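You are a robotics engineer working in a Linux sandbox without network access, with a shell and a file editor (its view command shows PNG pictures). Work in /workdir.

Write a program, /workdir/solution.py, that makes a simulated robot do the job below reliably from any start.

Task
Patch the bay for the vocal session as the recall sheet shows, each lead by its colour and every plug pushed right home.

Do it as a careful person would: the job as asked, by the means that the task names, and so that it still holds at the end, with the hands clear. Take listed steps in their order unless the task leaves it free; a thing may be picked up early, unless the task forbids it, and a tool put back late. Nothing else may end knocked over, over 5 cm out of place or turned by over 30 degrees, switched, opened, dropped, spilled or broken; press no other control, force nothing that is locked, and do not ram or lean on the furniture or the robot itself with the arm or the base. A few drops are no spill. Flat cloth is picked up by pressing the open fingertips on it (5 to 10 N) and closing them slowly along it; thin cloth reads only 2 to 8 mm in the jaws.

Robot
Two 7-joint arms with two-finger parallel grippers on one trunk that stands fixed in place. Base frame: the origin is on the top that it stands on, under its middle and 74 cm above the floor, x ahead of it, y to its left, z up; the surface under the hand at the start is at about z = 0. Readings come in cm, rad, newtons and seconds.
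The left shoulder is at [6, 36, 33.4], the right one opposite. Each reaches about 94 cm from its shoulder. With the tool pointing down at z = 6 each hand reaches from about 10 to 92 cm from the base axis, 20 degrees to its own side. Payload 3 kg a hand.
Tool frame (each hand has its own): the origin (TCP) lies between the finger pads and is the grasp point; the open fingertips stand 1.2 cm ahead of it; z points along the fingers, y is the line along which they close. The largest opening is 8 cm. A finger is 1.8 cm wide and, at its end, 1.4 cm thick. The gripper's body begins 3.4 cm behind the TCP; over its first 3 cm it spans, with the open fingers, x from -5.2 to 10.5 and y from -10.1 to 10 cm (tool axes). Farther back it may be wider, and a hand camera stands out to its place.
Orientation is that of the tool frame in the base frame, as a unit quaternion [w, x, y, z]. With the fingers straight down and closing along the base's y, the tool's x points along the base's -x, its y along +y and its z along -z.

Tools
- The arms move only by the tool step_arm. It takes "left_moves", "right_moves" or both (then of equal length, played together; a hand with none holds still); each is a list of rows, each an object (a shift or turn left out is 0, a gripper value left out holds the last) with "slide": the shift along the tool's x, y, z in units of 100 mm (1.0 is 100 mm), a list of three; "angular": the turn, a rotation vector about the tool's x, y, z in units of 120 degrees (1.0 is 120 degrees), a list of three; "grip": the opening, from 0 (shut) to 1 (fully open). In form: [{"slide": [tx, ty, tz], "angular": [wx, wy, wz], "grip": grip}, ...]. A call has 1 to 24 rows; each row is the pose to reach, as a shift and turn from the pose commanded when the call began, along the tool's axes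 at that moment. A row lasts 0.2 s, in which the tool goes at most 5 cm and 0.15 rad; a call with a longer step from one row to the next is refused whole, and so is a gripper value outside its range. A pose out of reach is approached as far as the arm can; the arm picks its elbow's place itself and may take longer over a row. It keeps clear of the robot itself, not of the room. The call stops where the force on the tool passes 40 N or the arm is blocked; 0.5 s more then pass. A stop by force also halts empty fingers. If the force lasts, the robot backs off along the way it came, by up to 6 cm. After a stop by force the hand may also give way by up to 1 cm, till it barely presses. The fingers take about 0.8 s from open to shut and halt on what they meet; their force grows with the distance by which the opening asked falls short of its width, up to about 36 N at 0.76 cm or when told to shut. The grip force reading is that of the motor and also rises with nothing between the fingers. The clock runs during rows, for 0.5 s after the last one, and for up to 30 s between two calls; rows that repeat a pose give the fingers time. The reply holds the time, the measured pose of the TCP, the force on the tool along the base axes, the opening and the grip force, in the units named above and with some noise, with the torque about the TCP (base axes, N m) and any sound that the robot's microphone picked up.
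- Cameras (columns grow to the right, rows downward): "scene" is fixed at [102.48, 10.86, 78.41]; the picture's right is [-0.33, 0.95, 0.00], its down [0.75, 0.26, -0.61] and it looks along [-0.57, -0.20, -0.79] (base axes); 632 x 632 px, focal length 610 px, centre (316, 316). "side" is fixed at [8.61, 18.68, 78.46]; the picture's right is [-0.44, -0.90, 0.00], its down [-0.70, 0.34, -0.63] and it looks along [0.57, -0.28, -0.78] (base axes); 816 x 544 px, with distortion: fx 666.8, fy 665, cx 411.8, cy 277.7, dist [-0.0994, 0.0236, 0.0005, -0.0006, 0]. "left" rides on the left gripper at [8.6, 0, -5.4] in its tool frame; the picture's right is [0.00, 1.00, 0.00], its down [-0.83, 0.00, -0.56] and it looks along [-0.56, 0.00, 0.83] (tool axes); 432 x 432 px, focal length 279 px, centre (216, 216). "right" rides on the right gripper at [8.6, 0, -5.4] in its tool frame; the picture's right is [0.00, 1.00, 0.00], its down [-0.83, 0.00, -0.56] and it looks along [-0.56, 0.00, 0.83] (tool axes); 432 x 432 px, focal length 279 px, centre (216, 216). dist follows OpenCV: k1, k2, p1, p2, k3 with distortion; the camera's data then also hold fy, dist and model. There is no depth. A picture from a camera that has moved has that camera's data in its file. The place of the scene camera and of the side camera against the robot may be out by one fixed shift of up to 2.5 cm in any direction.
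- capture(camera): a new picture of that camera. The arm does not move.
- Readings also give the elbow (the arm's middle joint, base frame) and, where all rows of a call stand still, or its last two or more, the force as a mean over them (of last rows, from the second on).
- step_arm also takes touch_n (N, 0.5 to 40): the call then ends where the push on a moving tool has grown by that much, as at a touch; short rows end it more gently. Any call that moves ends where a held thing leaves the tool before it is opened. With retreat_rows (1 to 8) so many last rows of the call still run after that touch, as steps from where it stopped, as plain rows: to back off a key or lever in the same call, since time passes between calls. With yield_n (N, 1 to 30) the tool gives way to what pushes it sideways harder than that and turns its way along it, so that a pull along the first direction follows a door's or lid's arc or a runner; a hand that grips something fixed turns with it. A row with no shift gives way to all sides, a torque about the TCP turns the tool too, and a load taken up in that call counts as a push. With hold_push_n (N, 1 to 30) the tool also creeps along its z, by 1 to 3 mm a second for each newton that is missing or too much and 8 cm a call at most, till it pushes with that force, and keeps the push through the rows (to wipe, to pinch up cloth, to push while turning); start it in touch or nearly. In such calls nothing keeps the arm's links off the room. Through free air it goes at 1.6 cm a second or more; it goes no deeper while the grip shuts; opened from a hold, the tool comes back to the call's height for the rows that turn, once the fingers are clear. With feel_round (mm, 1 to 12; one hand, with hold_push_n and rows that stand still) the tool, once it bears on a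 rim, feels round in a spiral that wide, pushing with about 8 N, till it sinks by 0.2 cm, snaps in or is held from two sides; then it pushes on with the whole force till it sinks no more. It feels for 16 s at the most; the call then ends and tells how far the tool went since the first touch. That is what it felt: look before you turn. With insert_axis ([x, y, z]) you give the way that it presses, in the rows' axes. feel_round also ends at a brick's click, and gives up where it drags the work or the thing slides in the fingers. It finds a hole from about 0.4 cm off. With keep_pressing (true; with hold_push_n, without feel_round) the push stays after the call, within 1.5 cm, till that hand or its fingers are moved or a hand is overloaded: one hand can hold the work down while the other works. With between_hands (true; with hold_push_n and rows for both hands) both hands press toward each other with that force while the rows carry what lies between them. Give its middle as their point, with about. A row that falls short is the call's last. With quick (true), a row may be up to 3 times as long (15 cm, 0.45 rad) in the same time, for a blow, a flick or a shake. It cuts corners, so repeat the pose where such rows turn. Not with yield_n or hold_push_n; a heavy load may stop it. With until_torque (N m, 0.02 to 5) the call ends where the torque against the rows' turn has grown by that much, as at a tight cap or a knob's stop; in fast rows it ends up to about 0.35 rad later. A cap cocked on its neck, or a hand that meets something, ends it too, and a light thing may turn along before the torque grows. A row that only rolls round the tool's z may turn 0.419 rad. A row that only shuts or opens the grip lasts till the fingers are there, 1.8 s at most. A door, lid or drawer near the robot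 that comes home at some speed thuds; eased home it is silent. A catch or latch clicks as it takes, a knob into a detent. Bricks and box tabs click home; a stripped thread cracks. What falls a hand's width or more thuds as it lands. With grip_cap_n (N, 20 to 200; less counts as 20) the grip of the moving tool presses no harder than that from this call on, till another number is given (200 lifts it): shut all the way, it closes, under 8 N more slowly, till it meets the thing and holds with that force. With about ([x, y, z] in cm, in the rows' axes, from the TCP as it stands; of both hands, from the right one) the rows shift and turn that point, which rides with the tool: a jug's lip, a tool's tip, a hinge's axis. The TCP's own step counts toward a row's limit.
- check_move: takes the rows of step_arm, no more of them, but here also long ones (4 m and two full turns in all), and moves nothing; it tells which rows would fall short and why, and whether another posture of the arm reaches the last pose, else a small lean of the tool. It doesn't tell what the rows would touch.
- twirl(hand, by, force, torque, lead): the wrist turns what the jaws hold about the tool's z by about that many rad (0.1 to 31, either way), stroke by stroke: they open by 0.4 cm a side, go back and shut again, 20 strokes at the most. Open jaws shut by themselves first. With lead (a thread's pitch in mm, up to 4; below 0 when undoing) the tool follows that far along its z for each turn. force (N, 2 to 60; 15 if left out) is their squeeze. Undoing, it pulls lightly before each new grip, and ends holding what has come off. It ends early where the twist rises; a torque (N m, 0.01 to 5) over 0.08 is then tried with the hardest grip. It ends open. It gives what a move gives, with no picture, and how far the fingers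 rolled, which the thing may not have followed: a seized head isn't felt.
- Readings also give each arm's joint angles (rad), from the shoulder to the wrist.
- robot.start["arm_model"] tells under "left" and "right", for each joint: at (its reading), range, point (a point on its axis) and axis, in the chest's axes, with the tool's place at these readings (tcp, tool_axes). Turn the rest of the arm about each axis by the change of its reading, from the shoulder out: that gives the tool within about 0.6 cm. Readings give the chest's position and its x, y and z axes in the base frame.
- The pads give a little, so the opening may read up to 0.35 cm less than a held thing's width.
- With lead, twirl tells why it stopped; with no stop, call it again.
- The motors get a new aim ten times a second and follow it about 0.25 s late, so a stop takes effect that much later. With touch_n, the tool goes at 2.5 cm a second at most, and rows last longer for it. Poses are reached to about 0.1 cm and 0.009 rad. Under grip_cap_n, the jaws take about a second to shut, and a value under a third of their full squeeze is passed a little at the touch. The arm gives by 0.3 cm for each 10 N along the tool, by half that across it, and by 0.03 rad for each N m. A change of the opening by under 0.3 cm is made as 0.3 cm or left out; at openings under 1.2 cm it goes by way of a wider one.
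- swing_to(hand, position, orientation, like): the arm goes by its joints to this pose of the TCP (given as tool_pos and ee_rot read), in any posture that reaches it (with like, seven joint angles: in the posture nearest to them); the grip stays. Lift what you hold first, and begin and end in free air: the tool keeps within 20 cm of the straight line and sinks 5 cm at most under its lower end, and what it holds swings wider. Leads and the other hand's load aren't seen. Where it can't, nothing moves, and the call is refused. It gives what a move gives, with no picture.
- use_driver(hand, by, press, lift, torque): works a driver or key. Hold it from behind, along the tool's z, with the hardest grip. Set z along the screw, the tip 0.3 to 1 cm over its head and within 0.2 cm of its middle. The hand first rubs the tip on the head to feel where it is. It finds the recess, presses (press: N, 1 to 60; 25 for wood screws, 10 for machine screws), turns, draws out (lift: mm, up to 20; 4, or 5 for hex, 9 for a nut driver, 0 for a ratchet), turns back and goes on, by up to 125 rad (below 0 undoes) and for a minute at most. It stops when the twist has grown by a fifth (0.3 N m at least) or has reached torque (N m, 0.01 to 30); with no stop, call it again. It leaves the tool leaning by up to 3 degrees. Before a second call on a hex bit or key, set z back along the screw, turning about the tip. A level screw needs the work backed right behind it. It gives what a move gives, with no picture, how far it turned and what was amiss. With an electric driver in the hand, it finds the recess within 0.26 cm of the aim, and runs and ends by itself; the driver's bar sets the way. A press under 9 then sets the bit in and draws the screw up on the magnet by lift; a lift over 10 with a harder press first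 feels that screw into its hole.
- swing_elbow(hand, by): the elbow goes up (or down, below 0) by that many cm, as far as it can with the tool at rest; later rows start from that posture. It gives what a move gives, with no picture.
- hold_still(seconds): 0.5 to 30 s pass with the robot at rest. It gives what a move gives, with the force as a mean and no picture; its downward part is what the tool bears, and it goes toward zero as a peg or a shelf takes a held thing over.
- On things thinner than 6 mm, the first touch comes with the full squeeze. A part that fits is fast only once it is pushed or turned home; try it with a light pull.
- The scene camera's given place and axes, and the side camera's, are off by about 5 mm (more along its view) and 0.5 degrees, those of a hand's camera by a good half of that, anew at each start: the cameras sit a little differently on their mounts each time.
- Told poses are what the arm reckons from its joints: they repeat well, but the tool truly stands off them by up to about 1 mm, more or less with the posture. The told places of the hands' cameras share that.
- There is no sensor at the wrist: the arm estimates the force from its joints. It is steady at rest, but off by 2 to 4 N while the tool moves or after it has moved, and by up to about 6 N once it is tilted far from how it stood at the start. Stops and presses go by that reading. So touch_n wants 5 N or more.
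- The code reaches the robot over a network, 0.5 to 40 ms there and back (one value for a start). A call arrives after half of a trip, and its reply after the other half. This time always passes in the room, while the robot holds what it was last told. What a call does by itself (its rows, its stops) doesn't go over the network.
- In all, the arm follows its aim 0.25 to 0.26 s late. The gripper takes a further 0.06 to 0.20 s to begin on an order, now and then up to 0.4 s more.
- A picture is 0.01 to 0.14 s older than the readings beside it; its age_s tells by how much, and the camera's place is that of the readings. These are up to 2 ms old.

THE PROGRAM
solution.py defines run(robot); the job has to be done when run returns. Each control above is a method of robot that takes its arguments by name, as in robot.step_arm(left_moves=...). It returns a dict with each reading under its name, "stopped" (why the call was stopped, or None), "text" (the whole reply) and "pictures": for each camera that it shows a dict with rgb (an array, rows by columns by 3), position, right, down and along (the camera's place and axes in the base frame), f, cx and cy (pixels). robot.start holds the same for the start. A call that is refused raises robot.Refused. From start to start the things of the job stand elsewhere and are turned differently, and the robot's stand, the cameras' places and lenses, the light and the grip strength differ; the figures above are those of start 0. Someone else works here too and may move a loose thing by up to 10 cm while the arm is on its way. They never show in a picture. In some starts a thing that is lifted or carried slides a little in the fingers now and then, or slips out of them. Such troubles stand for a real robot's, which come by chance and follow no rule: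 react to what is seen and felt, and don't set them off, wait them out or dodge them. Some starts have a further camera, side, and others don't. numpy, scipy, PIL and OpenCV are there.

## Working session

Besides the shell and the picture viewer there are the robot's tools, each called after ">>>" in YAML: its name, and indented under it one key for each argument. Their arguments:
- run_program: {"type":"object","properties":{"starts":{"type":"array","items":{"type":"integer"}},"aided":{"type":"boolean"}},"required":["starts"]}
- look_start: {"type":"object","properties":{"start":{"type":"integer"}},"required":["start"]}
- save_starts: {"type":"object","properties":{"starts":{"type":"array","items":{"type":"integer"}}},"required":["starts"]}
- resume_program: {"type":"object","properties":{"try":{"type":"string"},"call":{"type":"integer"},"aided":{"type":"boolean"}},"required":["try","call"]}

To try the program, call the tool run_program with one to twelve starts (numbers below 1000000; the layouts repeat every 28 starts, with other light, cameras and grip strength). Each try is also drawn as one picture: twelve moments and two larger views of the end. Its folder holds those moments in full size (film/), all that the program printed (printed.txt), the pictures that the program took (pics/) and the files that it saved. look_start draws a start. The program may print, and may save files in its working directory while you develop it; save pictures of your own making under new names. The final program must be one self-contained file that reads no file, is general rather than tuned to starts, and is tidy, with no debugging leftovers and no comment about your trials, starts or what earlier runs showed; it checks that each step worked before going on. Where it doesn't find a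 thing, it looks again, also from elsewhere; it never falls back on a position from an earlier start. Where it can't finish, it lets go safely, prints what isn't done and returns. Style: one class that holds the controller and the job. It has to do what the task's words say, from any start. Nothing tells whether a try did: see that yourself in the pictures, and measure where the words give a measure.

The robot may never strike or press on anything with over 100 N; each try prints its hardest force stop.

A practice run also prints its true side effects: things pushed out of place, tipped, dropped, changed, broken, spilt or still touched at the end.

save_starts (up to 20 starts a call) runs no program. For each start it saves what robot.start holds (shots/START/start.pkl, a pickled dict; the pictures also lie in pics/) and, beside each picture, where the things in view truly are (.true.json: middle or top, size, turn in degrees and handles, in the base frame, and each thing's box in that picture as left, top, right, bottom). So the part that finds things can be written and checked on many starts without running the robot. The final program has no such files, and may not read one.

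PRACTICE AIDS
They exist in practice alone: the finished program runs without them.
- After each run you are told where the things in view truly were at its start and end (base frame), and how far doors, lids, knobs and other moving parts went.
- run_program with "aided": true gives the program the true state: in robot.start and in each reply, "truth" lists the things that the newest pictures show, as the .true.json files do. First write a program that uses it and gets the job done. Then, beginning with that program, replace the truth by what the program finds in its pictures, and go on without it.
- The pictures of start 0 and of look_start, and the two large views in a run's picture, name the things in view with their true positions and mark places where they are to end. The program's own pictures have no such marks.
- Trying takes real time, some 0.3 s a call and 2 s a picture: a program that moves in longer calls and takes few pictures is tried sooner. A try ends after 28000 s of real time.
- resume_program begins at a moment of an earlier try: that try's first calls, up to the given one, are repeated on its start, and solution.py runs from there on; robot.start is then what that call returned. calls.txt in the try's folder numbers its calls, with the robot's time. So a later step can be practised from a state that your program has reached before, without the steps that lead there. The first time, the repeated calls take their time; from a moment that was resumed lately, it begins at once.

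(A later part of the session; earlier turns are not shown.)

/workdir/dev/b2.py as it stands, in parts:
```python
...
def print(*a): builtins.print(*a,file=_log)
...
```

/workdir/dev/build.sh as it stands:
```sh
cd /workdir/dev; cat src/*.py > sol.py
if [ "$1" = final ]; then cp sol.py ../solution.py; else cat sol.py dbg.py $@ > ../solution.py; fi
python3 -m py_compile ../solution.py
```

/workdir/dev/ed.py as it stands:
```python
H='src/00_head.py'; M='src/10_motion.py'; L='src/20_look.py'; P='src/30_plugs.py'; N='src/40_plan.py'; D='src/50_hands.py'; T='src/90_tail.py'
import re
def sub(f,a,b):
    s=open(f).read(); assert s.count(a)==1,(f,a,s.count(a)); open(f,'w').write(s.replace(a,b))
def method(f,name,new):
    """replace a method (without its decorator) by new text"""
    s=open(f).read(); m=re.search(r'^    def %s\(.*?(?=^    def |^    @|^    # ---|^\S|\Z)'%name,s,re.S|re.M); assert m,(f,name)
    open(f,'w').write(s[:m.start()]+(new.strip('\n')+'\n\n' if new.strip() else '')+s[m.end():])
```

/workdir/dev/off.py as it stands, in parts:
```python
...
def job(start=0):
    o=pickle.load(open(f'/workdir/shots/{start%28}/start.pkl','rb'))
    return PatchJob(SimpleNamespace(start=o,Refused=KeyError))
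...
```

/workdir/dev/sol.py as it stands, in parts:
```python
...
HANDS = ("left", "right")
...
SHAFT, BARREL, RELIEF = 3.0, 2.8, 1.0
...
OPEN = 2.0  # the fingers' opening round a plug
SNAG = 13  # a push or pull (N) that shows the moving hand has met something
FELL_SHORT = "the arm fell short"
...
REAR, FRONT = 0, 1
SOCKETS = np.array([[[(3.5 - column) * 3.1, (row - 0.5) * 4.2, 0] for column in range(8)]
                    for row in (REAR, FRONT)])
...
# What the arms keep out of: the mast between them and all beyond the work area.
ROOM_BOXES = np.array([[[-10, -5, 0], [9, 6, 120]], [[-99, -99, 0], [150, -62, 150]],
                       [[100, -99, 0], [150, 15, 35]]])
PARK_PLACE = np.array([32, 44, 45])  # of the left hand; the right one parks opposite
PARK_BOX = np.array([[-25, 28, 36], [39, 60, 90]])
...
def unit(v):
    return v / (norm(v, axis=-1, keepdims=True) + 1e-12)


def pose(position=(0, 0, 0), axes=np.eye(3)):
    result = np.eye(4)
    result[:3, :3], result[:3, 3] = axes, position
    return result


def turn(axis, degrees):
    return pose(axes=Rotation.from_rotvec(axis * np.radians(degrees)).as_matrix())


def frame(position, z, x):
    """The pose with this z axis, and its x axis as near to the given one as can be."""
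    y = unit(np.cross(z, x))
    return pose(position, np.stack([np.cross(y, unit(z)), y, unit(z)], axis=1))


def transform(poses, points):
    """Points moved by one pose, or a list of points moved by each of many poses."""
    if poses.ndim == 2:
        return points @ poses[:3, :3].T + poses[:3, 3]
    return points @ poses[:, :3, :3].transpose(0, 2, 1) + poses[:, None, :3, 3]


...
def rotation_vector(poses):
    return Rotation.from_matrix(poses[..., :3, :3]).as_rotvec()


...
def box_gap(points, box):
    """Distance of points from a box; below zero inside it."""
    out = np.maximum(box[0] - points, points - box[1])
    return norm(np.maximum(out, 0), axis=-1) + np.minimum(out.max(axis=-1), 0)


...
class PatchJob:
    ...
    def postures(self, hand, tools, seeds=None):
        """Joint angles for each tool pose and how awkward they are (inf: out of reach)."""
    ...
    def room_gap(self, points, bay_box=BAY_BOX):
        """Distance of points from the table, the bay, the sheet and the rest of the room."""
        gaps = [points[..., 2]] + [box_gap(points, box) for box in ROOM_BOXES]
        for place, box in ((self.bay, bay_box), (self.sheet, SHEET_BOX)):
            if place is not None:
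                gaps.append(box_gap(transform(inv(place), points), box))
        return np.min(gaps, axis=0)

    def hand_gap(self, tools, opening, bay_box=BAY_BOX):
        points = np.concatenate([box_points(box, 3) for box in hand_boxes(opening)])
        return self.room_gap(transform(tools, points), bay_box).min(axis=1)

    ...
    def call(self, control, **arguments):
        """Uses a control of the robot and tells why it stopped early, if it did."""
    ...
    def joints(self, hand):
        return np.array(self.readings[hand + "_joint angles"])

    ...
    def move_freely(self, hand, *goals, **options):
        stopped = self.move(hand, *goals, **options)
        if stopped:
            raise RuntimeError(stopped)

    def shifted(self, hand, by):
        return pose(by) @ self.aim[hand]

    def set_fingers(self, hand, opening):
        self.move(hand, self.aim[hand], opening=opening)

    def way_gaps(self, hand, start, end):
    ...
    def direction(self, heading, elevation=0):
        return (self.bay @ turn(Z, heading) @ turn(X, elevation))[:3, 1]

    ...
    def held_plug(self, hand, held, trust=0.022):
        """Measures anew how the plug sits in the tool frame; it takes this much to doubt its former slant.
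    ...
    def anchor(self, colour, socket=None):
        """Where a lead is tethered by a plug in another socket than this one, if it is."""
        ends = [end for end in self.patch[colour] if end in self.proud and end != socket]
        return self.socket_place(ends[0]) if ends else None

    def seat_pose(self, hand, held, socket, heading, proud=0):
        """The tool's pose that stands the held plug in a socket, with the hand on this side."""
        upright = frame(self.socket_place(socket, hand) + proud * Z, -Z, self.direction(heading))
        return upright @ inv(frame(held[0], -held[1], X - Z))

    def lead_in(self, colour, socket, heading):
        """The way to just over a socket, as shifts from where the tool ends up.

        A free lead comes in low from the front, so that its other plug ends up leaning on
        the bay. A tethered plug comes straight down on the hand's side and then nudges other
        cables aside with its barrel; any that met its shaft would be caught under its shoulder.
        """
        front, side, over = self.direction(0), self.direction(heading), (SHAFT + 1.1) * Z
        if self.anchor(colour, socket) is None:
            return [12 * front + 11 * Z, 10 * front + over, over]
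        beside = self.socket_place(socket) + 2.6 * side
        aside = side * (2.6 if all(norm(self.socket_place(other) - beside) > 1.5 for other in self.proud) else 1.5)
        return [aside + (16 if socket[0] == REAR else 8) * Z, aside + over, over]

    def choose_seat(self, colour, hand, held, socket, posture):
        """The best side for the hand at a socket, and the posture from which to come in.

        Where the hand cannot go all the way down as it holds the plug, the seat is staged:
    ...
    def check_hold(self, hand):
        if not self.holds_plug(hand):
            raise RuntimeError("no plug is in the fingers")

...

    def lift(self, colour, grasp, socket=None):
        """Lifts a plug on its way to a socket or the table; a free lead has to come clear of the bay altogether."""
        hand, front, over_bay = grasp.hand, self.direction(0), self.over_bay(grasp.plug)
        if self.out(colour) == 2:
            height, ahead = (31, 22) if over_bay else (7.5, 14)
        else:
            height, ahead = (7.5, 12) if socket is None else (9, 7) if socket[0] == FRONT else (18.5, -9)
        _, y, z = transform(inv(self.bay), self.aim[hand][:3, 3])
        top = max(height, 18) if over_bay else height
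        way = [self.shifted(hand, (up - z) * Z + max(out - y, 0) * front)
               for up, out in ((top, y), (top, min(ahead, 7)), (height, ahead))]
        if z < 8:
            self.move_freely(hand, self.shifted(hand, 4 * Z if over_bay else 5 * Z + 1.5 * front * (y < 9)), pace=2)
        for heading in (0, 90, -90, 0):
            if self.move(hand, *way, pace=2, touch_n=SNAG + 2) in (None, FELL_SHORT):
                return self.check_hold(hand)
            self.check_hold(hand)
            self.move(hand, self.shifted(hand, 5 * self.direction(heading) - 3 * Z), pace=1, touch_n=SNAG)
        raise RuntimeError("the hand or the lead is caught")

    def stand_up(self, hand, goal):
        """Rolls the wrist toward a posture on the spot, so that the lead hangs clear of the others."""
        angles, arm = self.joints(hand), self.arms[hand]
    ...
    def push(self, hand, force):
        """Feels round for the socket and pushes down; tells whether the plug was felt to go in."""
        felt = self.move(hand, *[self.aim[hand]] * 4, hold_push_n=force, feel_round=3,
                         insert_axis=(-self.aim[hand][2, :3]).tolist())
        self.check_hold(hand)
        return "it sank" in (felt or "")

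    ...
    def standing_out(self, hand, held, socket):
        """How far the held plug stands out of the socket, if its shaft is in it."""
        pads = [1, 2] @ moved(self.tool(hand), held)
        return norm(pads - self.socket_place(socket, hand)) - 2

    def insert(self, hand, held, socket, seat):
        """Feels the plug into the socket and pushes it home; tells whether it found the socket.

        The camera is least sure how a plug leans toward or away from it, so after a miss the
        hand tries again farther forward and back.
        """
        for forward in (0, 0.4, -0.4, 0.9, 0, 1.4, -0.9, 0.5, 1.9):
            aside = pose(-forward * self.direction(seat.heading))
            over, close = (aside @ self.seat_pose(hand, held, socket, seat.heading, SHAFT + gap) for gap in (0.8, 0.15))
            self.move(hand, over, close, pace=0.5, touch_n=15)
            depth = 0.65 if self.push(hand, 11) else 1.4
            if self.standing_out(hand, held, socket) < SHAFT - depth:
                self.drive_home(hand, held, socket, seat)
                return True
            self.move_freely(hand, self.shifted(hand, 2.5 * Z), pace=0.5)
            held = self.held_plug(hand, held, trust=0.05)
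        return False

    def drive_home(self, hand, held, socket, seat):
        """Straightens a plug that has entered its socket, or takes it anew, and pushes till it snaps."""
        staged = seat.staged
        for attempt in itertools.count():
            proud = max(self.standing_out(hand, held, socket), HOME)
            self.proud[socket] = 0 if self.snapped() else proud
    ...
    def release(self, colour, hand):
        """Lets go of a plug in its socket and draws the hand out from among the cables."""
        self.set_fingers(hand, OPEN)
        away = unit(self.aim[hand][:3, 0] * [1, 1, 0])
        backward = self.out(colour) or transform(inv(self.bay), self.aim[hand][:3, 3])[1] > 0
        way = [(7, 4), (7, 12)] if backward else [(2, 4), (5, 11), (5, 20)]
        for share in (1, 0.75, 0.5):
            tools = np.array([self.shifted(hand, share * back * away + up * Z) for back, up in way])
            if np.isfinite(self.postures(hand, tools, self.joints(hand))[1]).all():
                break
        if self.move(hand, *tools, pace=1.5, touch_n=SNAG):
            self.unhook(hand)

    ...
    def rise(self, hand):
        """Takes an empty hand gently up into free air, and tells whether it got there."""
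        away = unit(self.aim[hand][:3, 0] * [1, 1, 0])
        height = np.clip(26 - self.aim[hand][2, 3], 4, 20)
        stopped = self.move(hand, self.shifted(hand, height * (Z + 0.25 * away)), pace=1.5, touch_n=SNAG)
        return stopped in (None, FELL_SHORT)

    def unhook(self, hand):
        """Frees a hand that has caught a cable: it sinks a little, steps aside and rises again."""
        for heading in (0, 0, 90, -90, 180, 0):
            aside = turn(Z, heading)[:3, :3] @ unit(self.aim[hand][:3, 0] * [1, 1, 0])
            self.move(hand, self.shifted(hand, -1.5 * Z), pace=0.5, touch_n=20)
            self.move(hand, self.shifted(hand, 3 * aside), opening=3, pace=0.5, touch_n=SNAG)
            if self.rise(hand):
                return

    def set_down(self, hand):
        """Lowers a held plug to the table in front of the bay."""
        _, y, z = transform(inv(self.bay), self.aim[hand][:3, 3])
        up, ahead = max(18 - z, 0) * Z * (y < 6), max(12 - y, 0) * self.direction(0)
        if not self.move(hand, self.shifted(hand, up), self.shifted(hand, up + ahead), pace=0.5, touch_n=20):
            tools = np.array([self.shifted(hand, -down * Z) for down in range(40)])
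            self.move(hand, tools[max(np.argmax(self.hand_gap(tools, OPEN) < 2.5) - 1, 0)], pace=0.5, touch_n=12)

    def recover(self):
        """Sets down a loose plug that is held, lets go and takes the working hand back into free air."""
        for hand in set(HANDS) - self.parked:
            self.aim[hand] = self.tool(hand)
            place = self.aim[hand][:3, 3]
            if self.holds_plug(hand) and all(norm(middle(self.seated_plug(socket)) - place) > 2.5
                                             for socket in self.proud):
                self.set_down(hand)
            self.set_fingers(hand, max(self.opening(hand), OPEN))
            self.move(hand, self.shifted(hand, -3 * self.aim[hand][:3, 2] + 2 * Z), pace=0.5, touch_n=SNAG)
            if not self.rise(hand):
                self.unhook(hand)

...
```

View /workdir/tmp/m.png

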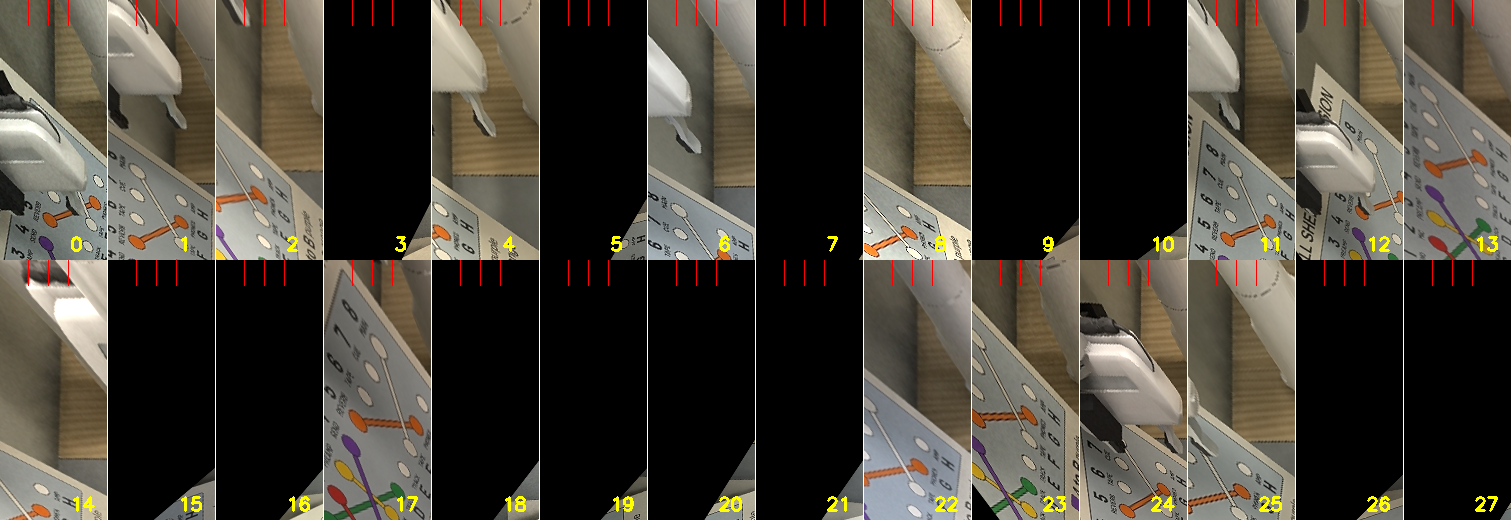

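```bash
cd /workdir/dev; cat > e5.py <<'E'
from ed import *
sub(H,'[150, -62, 150]','[150, -58, 150]')
method(M,'arm_gap','''
    def elbow_gap(self, places):
        """Clearance of the elbow, which is wider than the links, from the room."""
        shoulder, elbow, wrist = places[:, [0, 3, 5]].transpose(1, 0, 2)
        across = 4 * unit(np.cross(elbow - shoulder, wrist - elbow))
        return self.room_gap(np.array([elbow - across, elbow + across])).min(axis=0) - LINK_R

    def arm_gap(self, hand, places):
        """Clearance of an arm's links from the room and from where the other arm parks."""
        ends = places[:, [2, 3, 5, 6]]
        links = np.concatenate([ends[:, :-1] + t * np.diff(ends, axis=1) for t in np.linspace(0, 1, 6)], axis=1)
        other = box_gap(links * [1, -1 if hand == "left" else 1, 1], PARK_BOX)
        return np.minimum(np.minimum(self.room_gap(links), other).min(axis=1) - LINK_R, self.elbow_gap(places))
''')
sub(H,'''PARK_PLACE =''','''LINK_R = 7
PARK_PLACE =''')
method(M,'move','''
    def elbow_room(self, hand):
        return self.elbow_gap(self.forward(hand, self.joints(hand)[None])[1])[0]

    def step(self, hand, tools, opening=None, **options):
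        """Takes the tool through these poses in one call and tells why it stopped early, if it did."""
        rows = [{"slide": (change[:3, 3] / 10).tolist(),
                 "angular": (np.degrees(rotation_vector(change)) / 120).tolist(),
                 **({} if opening is None else {"grip": opening / 8})}
                for change in inv(self.aim[hand]) @ tools]
        stopped = self.call("step_arm", **{hand + "_moves": rows}, **options)
        if "blocked" in stopped if stopped else norm((self.tool(hand) - tools[-1])[:3, 3]) > 2:
            stopped = FELL_SHORT
        self.aim[hand] = self.tool(hand) if stopped or "hold_push_n" in options else tools[-1]
        return stopped

    def move(self, hand, *goals, pace=3.5, **options):
        """Moves the tool straight through the goals and tells why it stopped early, if it did.

        The arm picks its elbow's place itself, so the calls get shorter as the elbow's room does.
        """
        path, last = [], self.aim[hand]
        for goal in goals:
            change = inv(last) @ goal
            spin = rotation_vector(change)
            steps = 1 + int(max(norm(change[:3, 3]) / pace, norm(spin) / min(pace / 12, 0.14)))
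            path += [last @ pose(t * change[:3, 3], Rotation.from_rotvec(t * spin).as_matrix())
                     for t in np.arange(1, steps + 1) / steps]
            last = goal
        self.parked.discard(hand)
        while path:
            room = self.elbow_room(hand)
            rows = int(np.clip((room - 1) / pace, 1, 24))
            stopped, path = self.step(hand, path[:rows], **options), path[rows:]
            if stopped:
                return stopped
            if self.elbow_room(hand) < min(3, room - 0.3):
                self.call("swing_elbow", hand=hand, by=15)
                if path and self.elbow_room(hand) < 2.5:
                    return FELL_SHORT
        return None
''')
sub(M,'''        self.move(hand, self.aim[hand], opening=opening)
''','''        self.step(hand, [self.aim[hand]], opening)
''')
sub(D,'''        felt = self.move(hand, *[self.aim[hand]] * 4, hold''','''        felt = self.step(hand, [self.aim[hand]] * 4, hold''')
sub(M,'''    def shifted(self''','''    def snags(self, hand, *goals, force=SNAG, **options):
        """Moves gently and tells whether the hand or its lead caught on something."""
        return self.move(hand, *goals, touch_n=force, **{"pace": 1.5, **options}) not in (None, FELL_SHORT)

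    def shifted(self''')
method(N,'lead_in','''
    def lead_in(self, colour, socket, heading):
        """The way to just over a socket, as shifts from where the tool ends up.

        A free lead comes in low from the front, so that its other plug ends up leaning on the
        bay. A tethered plug goes round the front of the arches and comes straight down, since a
        cable that meets its shaft gets caught under its shoulder; after a setback it comes down
        slantwise, to nudge aside what lies over the socket.
        """
        front, side, over = self.direction(0), self.direction(heading), (SHAFT + 1.1) * Z
        if self.anchor(colour, socket) is None:
            return [12 * front + 11 * Z, 10 * front + over, over]
        beside = 4.5 * side + (15.5 if socket[0] == REAR else 10) * Z
        ahead = max(6 - SOCKETS[socket][1] - beside @ front, 0) * front
        lower = 2.5 * side + 7.3 * Z if self.setbacks[colour] % 3 == 2 else 0.4 * side + beside[2] * 0.75 * Z
        return [beside + ahead, beside, lower, over]
''')
method(D,'lift','''
    def lift(self, colour, grasp, socket=None):
        """Lifts a plug on its way to a socket or the table; a free lead has to come clear of the bay altogether."""
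        hand, front, over_bay = grasp.hand, self.direction(0), self.over_bay(grasp.plug)
        if self.out(colour) == 2:
            height, ahead = (31, 22) if over_bay else (7.5, 14)
        else:
            height, ahead = (7.5, 12) if socket is None else (9, 7) if socket[0] == FRONT else (18, -9)
        _, y, z = transform(inv(self.bay), self.aim[hand][:3, 3])
        top = max(height, 18) if over_bay else height
        way = [self.shifted(hand, (up - z) * Z + max(out - y, 0) * front) @ self.wrist_relief(hand)
               for up, out in ((top, y), (top, min(ahead, 7)), (height, ahead))]
        if z < 8:
            self.move_freely(hand, self.shifted(hand, 4 * Z if over_bay else 5 * Z + 1.5 * front * (y < 9)), pace=2)
        for heading in (0, 90, -90, 0):
            caught = self.snags(hand, *way, force=SNAG + 2)
            self.check_hold(hand)
            if not caught:
                return
            self.snags(hand, self.shifted(hand, 5 * self.direction(heading) - 3 * Z))
        raise RuntimeError("the hand or the lead is caught")
''')
sub(M,'''    def set_fingers(self''','''    def wrist_relief(self, hand):
        """A roll of the tool that takes the last joint away from the end of its range."""
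        angle, arm = self.joints(hand)[6], self.arms[hand]
        return turn(Z, np.degrees(np.clip(angle, arm.low[6] + 1, arm.high[6] - 1) - angle))

    def set_fingers(self''')
sub(D,'''        if self.move(hand, *tools, pace=1.5, touch_n=SNAG):
''','''        if self.snags(hand, *tools):
''')
sub(D,'''        stopped = self.move(hand, self.shifted(hand, height * (Z + 0.25 * away)), pace=1.5, touch_n=SNAG)
        return stopped in (None, FELL_SHORT)
''','''        tools = np.array([self.shifted(hand, height * (Z + 0.25 * way)) for way in (away, self.direction(0))])
        return not self.snags(hand, tools[np.minimum(self.hand_gap(tools, OPEN), 3).argmax()])
''')
method(D,'unhook','''
    def unhook(self, hand):
        """Frees a hand that has caught a cable: it sinks a little, steps aside and rises again."""
        for heading in (0, 0, 90, -90, 180, 0):
            self.snags(hand, self.shifted(hand, -1.5 * Z), pace=0.5, force=20)
            aside = self.shifted(hand, 3 * turn(Z, heading)[:3, :3] @ unit(self.aim[hand][:3, 0] * [1, 1, 0]))
            if self.hand_gap(aside[None], 3)[0] > 0:
                self.snags(hand, aside, opening=3, pace=0.5)
            if self.rise(hand):
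                return
''')
method(D,'set_down','''
    def set_down(self, hand):
        """Lowers a held plug to the table in front of the bay."""
        _, y, z = transform(inv(self.bay), self.aim[hand][:3, 3])
        up, ahead = max(16 - z, 0) * Z * (y < 6), max(12 - y, 0) * self.direction(0)
        if not self.snags(hand, self.shifted(hand, up), self.shifted(hand, up + ahead), pace=0.5):
            tools = np.array([self.shifted(hand, -down * Z) for down in range(40)])
            self.snags(hand, tools[max(np.argmax(self.hand_gap(tools, OPEN) < 2.5) - 1, 0)], pace=0.5)
''')
sub(D,'''            self.move(hand, self.shifted(hand, -3 * self.aim[hand][:3, 2] + 2 * Z), pace=0.5, touch_n=SNAG)
''','''            self.snags(hand, self.shifted(hand, -3 * self.aim[hand][:3, 2] + 2 * Z), pace=0.5)
''')
method(D,'insert','''
    def insert(self, hand, held, socket, seat):
        """Feels the plug into the socket and pushes it home; tells whether it found the socket.

        The camera is least sure how a plug leans toward or away from it, so after a miss the
        hand tries again farther forward and back, unless the plug is seen to sit differently.
        """
        forward, others = 0, iter((0.4, -0.4, 0.9, 0, 1.4, -0.9, 0.5, 1.9, 0))
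        for _ in range(9):
            aside = pose(-forward * self.direction(seat.heading))
            over, close = (aside @ self.seat_pose(hand, held, socket, seat.heading, SHAFT + gap) for gap in (0.8, 0.15))
            self.move(hand, over, close, pace=0.5, touch_n=15)
            sank = self.push(hand, 11)
            if sank and self.standing_out(hand, held, socket) > SHAFT - 0.65:
                sank = self.push(hand, 14)
            if self.standing_out(hand, held, socket) < SHAFT - (0.65 if sank else 1.4):
                self.drive_home(hand, held, socket, seat)
                return True
            self.move_freely(hand, self.shifted(hand, max((close - self.aim[hand])[2, 3] + 2.2, 0) * Z), pace=0.5)
            before, held = held, self.held_plug(hand, held, trust=0.05)
            forward = 0 if norm([1, -SHAFT] @ (held - before)) > 0.6 else next(others)
        return False
''')
E
python3 e5.py && sh build.sh && python3 -c "
from off import *
j=job(0)
for h in HANDS:
    a=j.joints(h); t=j.forward(h,np.array([a,a+[0,0,0,0,0,0,.1]]))[0]; print(rotation_vector(inv(t[0])@t[1]), j.elbow_room(h))
    tool = frame(PARK_PLACE * [1, 1 if h == 'left' else -1, 1], -Z, -X); print(j.postures(h,tool[None]))
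for a in ([-0.2, 0.5, 0.7, 2.4, -1.4, 0.7, -3.0],[-1.0, 0.9, 1.7, 2.4, -1.3, 1.3, -3.2],[-1.9, 0.4, 1.9, 2.7, -1.0, 0.2, 0.5],[-0.9, 1.0, 1.4, 2.4, -1.1, 1.8, -3.1],[-0.2, 0.2, 0.3, 2.7, -0.4, -0.3, 0.1]): print(j.elbow_gap(j.forward('right',np.array([a]))[1]))
"; cat p1.py | head -30
```

```text
[-0.   0.  -0.1] 17.478707714845694
(array([[-0.23, -0.93, -0.04,  2.54, -0.03,  1.53, -0.26]]), array([0.24]))
[-0.   0.   0.1] 11.118374105884968
(array([[-0.25, -0.93, -0.03,  2.54, -0.02,  1.53, -0.27]]), array([0.24]))
[12.63]
[-2.67]
[-0.59]
[-3.48]
[10.61]
from off import *
from p2 import setup
from multiprocessing import Pool
import json
def one(s):
    j=setup(s); out=[];t0=time.time()
    w=[t for f in glob.glob(f'../shots/{s}/pics/000_scene.true.json') for t in json.load(open(f))['things'] if 'white jack' in t['name']][0]
    j.loose['white']=[np.array([[w['centre'][0]+d,w['centre'][1]-9.7,.69],Y]) for d in (-2,2)]
    def G(g): return f'{g.hand[0]}{np.degrees(np.arccos(g.hold[2,2])):.0f}/c{g.cost:.0f}%s/%.0f'%(g.plug[0,:2].round(),j.heading(g.plug[1])) if g else 'NONE'
    for c in j.unfinished():
        r,f=j.patch[c]; pl=j.loose[c]
        if pl and (c in('yellow','red','purple')):
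            g=cheapest(j.choose_first(c,p,pl) for p in pl)
            out.append(f'| {c[0]}:'+G(g)+('%s%d'%('RF'[g.socket[0]],g.heading) if g else ''))
            if g is None or g.cost>15:
                e=j.choose_relay(c,pl)
                out.append(('RELAY ' if e and (not g or e.cost+12<g.cost) else 'no ')+G(e)+('->%s/%.0f'%(e.spot[:2,3].round(),j.heading(-e.spot[:3,2])) if e else ''))
        j.loose[c]=[]; j.proud[f]=0; j.proud[r]=0
    return ' '.join([str(s),*out,'%.0fs'%(time.time()-t0)]).replace('[ ','[').replace('.','')
for r in Pool(2).imap(one,map(int,sys.argv[1:])): print(r,flush=True)
```

```bash
cd /workdir; wc -l dev/src/*; cat dev/src/10_motion.py
```

```text
  261 dev/src/00_head.py
  249 dev/src/10_motion.py
  226 dev/src/20_look.py
  215 dev/src/30_plugs.py
  201 dev/src/40_plan.py
  220 dev/src/50_hands.py
  159 dev/src/90_tail.py
 1531 total
    # ---------------------------------------------------------------- kinematics

    def arm_model(self, hand):
        model = self.robot.start["arm_model"][hand]
        chest = pose(self.readings["chest position"], np.transpose(self.readings["chest axes"]))
        low, high = np.transpose(model["range"])
        return SimpleNamespace(at=np.array(model["at"]), low=low, high=high,
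                               points=transform(chest, np.array(model["point"])),
                               axes=unit(np.array(model["axis"]) @ chest[:3, :3].T),
                               tool=chest @ pose(model["tcp"], np.transpose(model["tool_axes"])))

    def forward(self, hand, angles):
        """Tool poses, joint places and joint axes for rows of joint angles."""
        arm = self.arms[hand]
        link = np.tile(np.eye(4), (len(angles), 1, 1))
        step = link.copy()
        places, axes = [], []
        for point, axis, change in zip(arm.points, arm.axes, (angles - arm.at).T):
            places.append(link[:, :3, :3] @ point + link[:, :3, 3])
            axes.append(link[:, :3, :3] @ axis)
            step[:, :3, :3] = Rotation.from_rotvec(change[:, None] * axis).as_matrix()
            step[:, :3, 3] = point - step[:, :3, :3] @ point
            link = link @ step
        return link @ arm.tool, np.stack(places, axis=1), np.stack(axes, axis=1)

    def postures(self, hand, tools, seeds=None):
        """Joint angles for each tool pose and how awkward they are (inf: out of reach)."""
        arm = self.arms[hand]
        centre, half = (arm.low + arm.high) / 2, (arm.high - arm.low) / 2
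        angles = np.zeros((len(tools), 7)) + (arm.at if seeds is None else seeds)
        for k in range(45):
            now, places, axes = self.forward(hand, angles)
            error = np.hstack([(tools - now)[:, :3, 3] / 30, rotation_vector(tools @ inv(now))])
            jacobian = np.concatenate([np.cross(axes, now[:, None, :3, 3] - places) / 30, axes], axis=2)
            used = (angles - centre) / half
            ease = -0.1 * (used + 6 * used ** 5) * (10 <= k < 37)
            wanted = error - np.einsum("nj,nji->ni", ease, jacobian)
            gram = jacobian.transpose(0, 2, 1) @ jacobian + 2e-3 * np.eye(6)
            change = ease + (jacobian @ np.linalg.solve(gram, wanted[..., None]))[..., 0]
            angles += change / np.maximum(abs(change).max(axis=1, keepdims=True) / 0.5, 1)
            if seeds is None and k < 10:
                angles[:, :6] = np.clip(angles, arm.low, arm.high)[:, :6]
                angles[:, 6] = (angles[:, 6] - centre[6] + np.pi) % (2 * np.pi) + centre[6] - np.pi
            else:
                angles = np.clip(angles, arm.low, arm.high)
        margin = (half - abs(angles - centre)).min(axis=1)
        length = norm(arm.points[3] - arm.points[0]) + norm(arm.points[5] - arm.points[3])
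        slack = length - norm(places[:, 5] - places[:, 0], axis=1)
        gap = self.arm_gap(hand, places)
        cost = 3 * (ramp(margin, 0.7, 0) ** 2 + ramp(slack, 7, 0) ** 2 + ramp(gap, 5, 0) ** 2)
        usable = (norm(error, axis=1) < 3e-3) & (margin > 0.08) & (slack > 1.2) & (gap > 0.5)
        return angles, np.where(usable, cost, np.inf)

    # ---------------------------------------------------------------- clearances

    def room_gap(self, points, bay_box=BAY_BOX):
        """Distance of points from the table, the bay, the sheet and the rest of the room."""
        gaps = [points[..., 2]] + [box_gap(points, box) for box in ROOM_BOXES]
        for place, box in ((self.bay, bay_box), (self.sheet, SHEET_BOX)):
            if place is not None:
                gaps.append(box_gap(transform(inv(place), points), box))
        return np.min(gaps, axis=0)

    def hand_gap(self, tools, opening, bay_box=BAY_BOX):
        points = np.concatenate([box_points(box, 3) for box in hand_boxes(opening)])
        return self.room_gap(transform(tools, points), bay_box).min(axis=1)

    def elbow_gap(self, places):
        """Clearance of the elbow, which is wider than the links, from the room."""
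        shoulder, elbow, wrist = places[:, [0, 3, 5]].transpose(1, 0, 2)
        across = 4 * unit(np.cross(elbow - shoulder, wrist - elbow))
        return self.room_gap(np.array([elbow - across, elbow + across])).min(axis=0) - LINK_R

    def arm_gap(self, hand, places):
        """Clearance of an arm's links from the room and from where the other arm parks."""
        ends = places[:, [2, 3, 5, 6]]
        links = np.concatenate([ends[:, :-1] + t * np.diff(ends, axis=1) for t in np.linspace(0, 1, 6)], axis=1)
        other = box_gap(links * [1, -1 if hand == "left" else 1, 1], PARK_BOX)
        return np.minimum(np.minimum(self.room_gap(links), other).min(axis=1) - LINK_R, self.elbow_gap(places))

    def crowding(self, tools, opening, own):
        """How much the hand at each pose presses on plugs other than its own, and on their cables."""
        plugs = [self.seated_plug(socket) for socket in self.proud] + sum(self.loose.values(), [])
        along, radius, weight = PLUG_BALLS
        cost = np.zeros(len(tools))
        for plug in plugs:
            if norm(middle(plug) - middle(own)) > 1.2:
                balls = transform(inv(tools), plug[0] + along[:, None] * plug[1])
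                gaps = np.min([box_gap(balls, box) for box in hand_boxes(opening)], axis=0) - radius
                cost += ramp(gaps, 0.5, -0.5) ** 2 @ weight
        return cost

    # ---------------------------------------------------------------- motion

    def call(self, control, **arguments):
        """Uses a control of the robot and tells why it stopped early, if it did."""
        try:
            reply = getattr(self.robot, control)(**arguments)
        except self.robot.Refused as refusal:
            raise LookupError(f"{control} was refused: {refusal}") from None
        self.readings.update(reply)
        self.sounds += str(reply.get("heard") or "")
        return reply["stopped"]

    def tool(self, hand):
        w, x, y, z = self.readings[hand + "_ee_rot"]
        return pose(self.readings[hand + "_tool_pos"], Rotation.from_quat([x, y, z, w]).as_matrix())

    def joints(self, hand):
        return np.array(self.readings[hand + "_joint angles"])

    def opening(self, hand):
        return self.readings[hand + "_gripper_width"]

    def elbow_room(self, hand):
        return self.elbow_gap(self.forward(hand, self.joints(hand)[None])[1])[0]

    def step(self, hand, tools, opening=None, **options):
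        """Takes the tool through these poses in one call and tells why it stopped early, if it did."""
        rows = [{"slide": (change[:3, 3] / 10).tolist(),
                 "angular": (np.degrees(rotation_vector(change)) / 120).tolist(),
                 **({} if opening is None else {"grip": opening / 8})}
                for change in inv(self.aim[hand]) @ tools]
        stopped = self.call("step_arm", **{hand + "_moves": rows}, **options)
        if "blocked" in stopped if stopped else norm((self.tool(hand) - tools[-1])[:3, 3]) > 2:
            stopped = FELL_SHORT
        self.aim[hand] = self.tool(hand) if stopped or "hold_push_n" in options else tools[-1]
        return stopped

    def move(self, hand, *goals, pace=3.5, **options):
        """Moves the tool straight through the goals and tells why it stopped early, if it did.

        The arm picks its elbow's place itself, so the calls get shorter as the elbow's room does.
        """
        path, last = [], self.aim[hand]
        for goal in goals:
            change = inv(last) @ goal
            spin = rotation_vector(change)
            steps = 1 + int(max(norm(change[:3, 3]) / pace, norm(spin) / min(pace / 12, 0.14)))
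            path += [last @ pose(t * change[:3, 3], Rotation.from_rotvec(t * spin).as_matrix())
                     for t in np.arange(1, steps + 1) / steps]
            last = goal
        self.parked.discard(hand)
        while path:
            room = self.elbow_room(hand)
            rows = int(np.clip((room - 1) / pace, 1, 24))
            stopped, path = self.step(hand, path[:rows], **options), path[rows:]
            if stopped:
                return stopped
            if self.elbow_room(hand) < min(3, room - 0.3):
                self.call("swing_elbow", hand=hand, by=15)
                if path and self.elbow_room(hand) < 2.5:
                    return FELL_SHORT
        return None

    def move_freely(self, hand, *goals, **options):
        stopped = self.move(hand, *goals, **options)
        if stopped:
            raise RuntimeError(stopped)

    def snags(self, hand, *goals, force=SNAG, **options):
        """Moves gently and tells whether the hand or its lead caught on something."""
        return self.move(hand, *goals, touch_n=force, **{"pace": 1.5, **options}) not in (None, FELL_SHORT)

    def shifted(self, hand, by):
        return pose(by) @ self.aim[hand]

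    def wrist_relief(self, hand):
        """A roll of the tool that takes the last joint away from the end of its range."""
        angle, arm = self.joints(hand)[6], self.arms[hand]
        return turn(Z, np.degrees(np.clip(angle, arm.low[6] + 1, arm.high[6] - 1) - angle))

    def set_fingers(self, hand, opening):
        self.step(hand, [self.aim[hand]], opening)

    def way_gaps(self, hand, start, end):
        """Clearances along the way from one posture to another, the cables' arches included."""
        tools, places, _ = self.forward(hand, np.linspace(start, end, 16))
        hand_gap = self.hand_gap(tools, 8, CABLE_BOX if self.proud else BAY_BOX)
        return np.minimum(np.minimum(hand_gap, self.arm_gap(hand, places) + 2), 4)

    def route(self, hand, goal):
        """The postures to swing through so as to reach the goal posture through free air."""
        def free(first, last):
            gaps = self.way_gaps(hand, first, last)
            return (gaps > np.linspace(gaps[0], gaps[-1], len(gaps)) - 1).all()

        start = self.joints(hand)
        if free(start, goal):
            return [goal]
        seeds = start + np.clip(self.random.uniform(-0.3, 1.3, (160, 1)), 0, 1) * (goal - start)
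        shifts = self.random.uniform([-15, -5, 0], [10, 20, 30], (len(seeds), 3))
        tools = np.array([pose(by) for by in shifts]) @ self.forward(hand, seeds)[0]
        vias, costs = self.postures(hand, tools, seeds)
        costs += abs(vias - start).sum(axis=1) + abs(vias - goal).sum(axis=1)
        costs[self.hand_gap(tools, 8, CABLE_BOX) < 3] = np.inf
        firsts, lasts = [], []
        for via in vias[np.argsort(costs)[:np.isfinite(costs).sum()]]:
            reached, leads_on = free(start, via), free(via, goal)
            if reached and leads_on:
                return [via, goal]
            firsts += [via] * int(reached)
            lasts += [via] * int(leads_on)
        for first, last in itertools.product(firsts[:20], lasts[:20]):
            if free(first, last):
                return [first, last, goal]
        raise LookupError("no free way for the arm")

    def swing(self, hand, postures, splits=2):
        """Goes by the joints from posture to posture; a leg that is refused is split in two."""
        for angles in postures:
            tool = self.forward(hand, angles[None])[0][0]
            x, y, z, w = Rotation.from_matrix(tool[:3, :3]).as_quat().tolist()
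            try:
                stopped = self.call("swing_to", hand=hand, position=tool[:3, 3].tolist(),
                                    orientation=[w, x, y, z], like=angles.tolist())
            except LookupError:
                if not splits:
                    raise
                self.swing(hand, [(self.joints(hand) + angles) / 2, angles], splits - 1)
                continue
            self.parked.discard(hand)
            self.aim[hand] = self.tool(hand) if stopped else frame(tool[:3, 3], tool[:3, 2], tool[:3, 0])
            if stopped:
                raise RuntimeError(stopped)

    def park(self, hand):
        """Takes the hand out of the way, high in front of its own shoulder."""
        if hand not in self.parked:
            tool = frame(PARK_PLACE * [1, 1 if hand == "left" else -1, 1], -Z, -X)
            self.swing(hand, self.route(hand, self.postures(hand, tool[None])[0][0]))
            self.parked.add(hand)

    def travel(self, hand, goal):
        """Takes an empty hand to a posture, with the other hand out of the way."""
        self.park(HANDS[hand == "left"])
        self.swing(hand, self.route(hand, goal))

    def glide(self, hand, goal):
        """Takes a loaded hand to a posture, with the tool's place close to a straight line."""
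        seeds = np.linspace(self.joints(hand), goal, 7)
        tools = self.forward(hand, seeds)[0]
        line = np.linspace(tools[0, :3, 3], tools[-1, :3, 3], len(tools))
        bulge = norm(tools[:, :3, 3] - line, axis=1).max()
        tools[:, :3, 3] = line
        angles, cost = self.postures(hand, tools, seeds)
        stops = [2, 4] if bulge > 6 else [3] if bulge > 2 else []
        self.swing(hand, [angles[stop] for stop in stops if np.isfinite(cost[stop])] + [goal])
```

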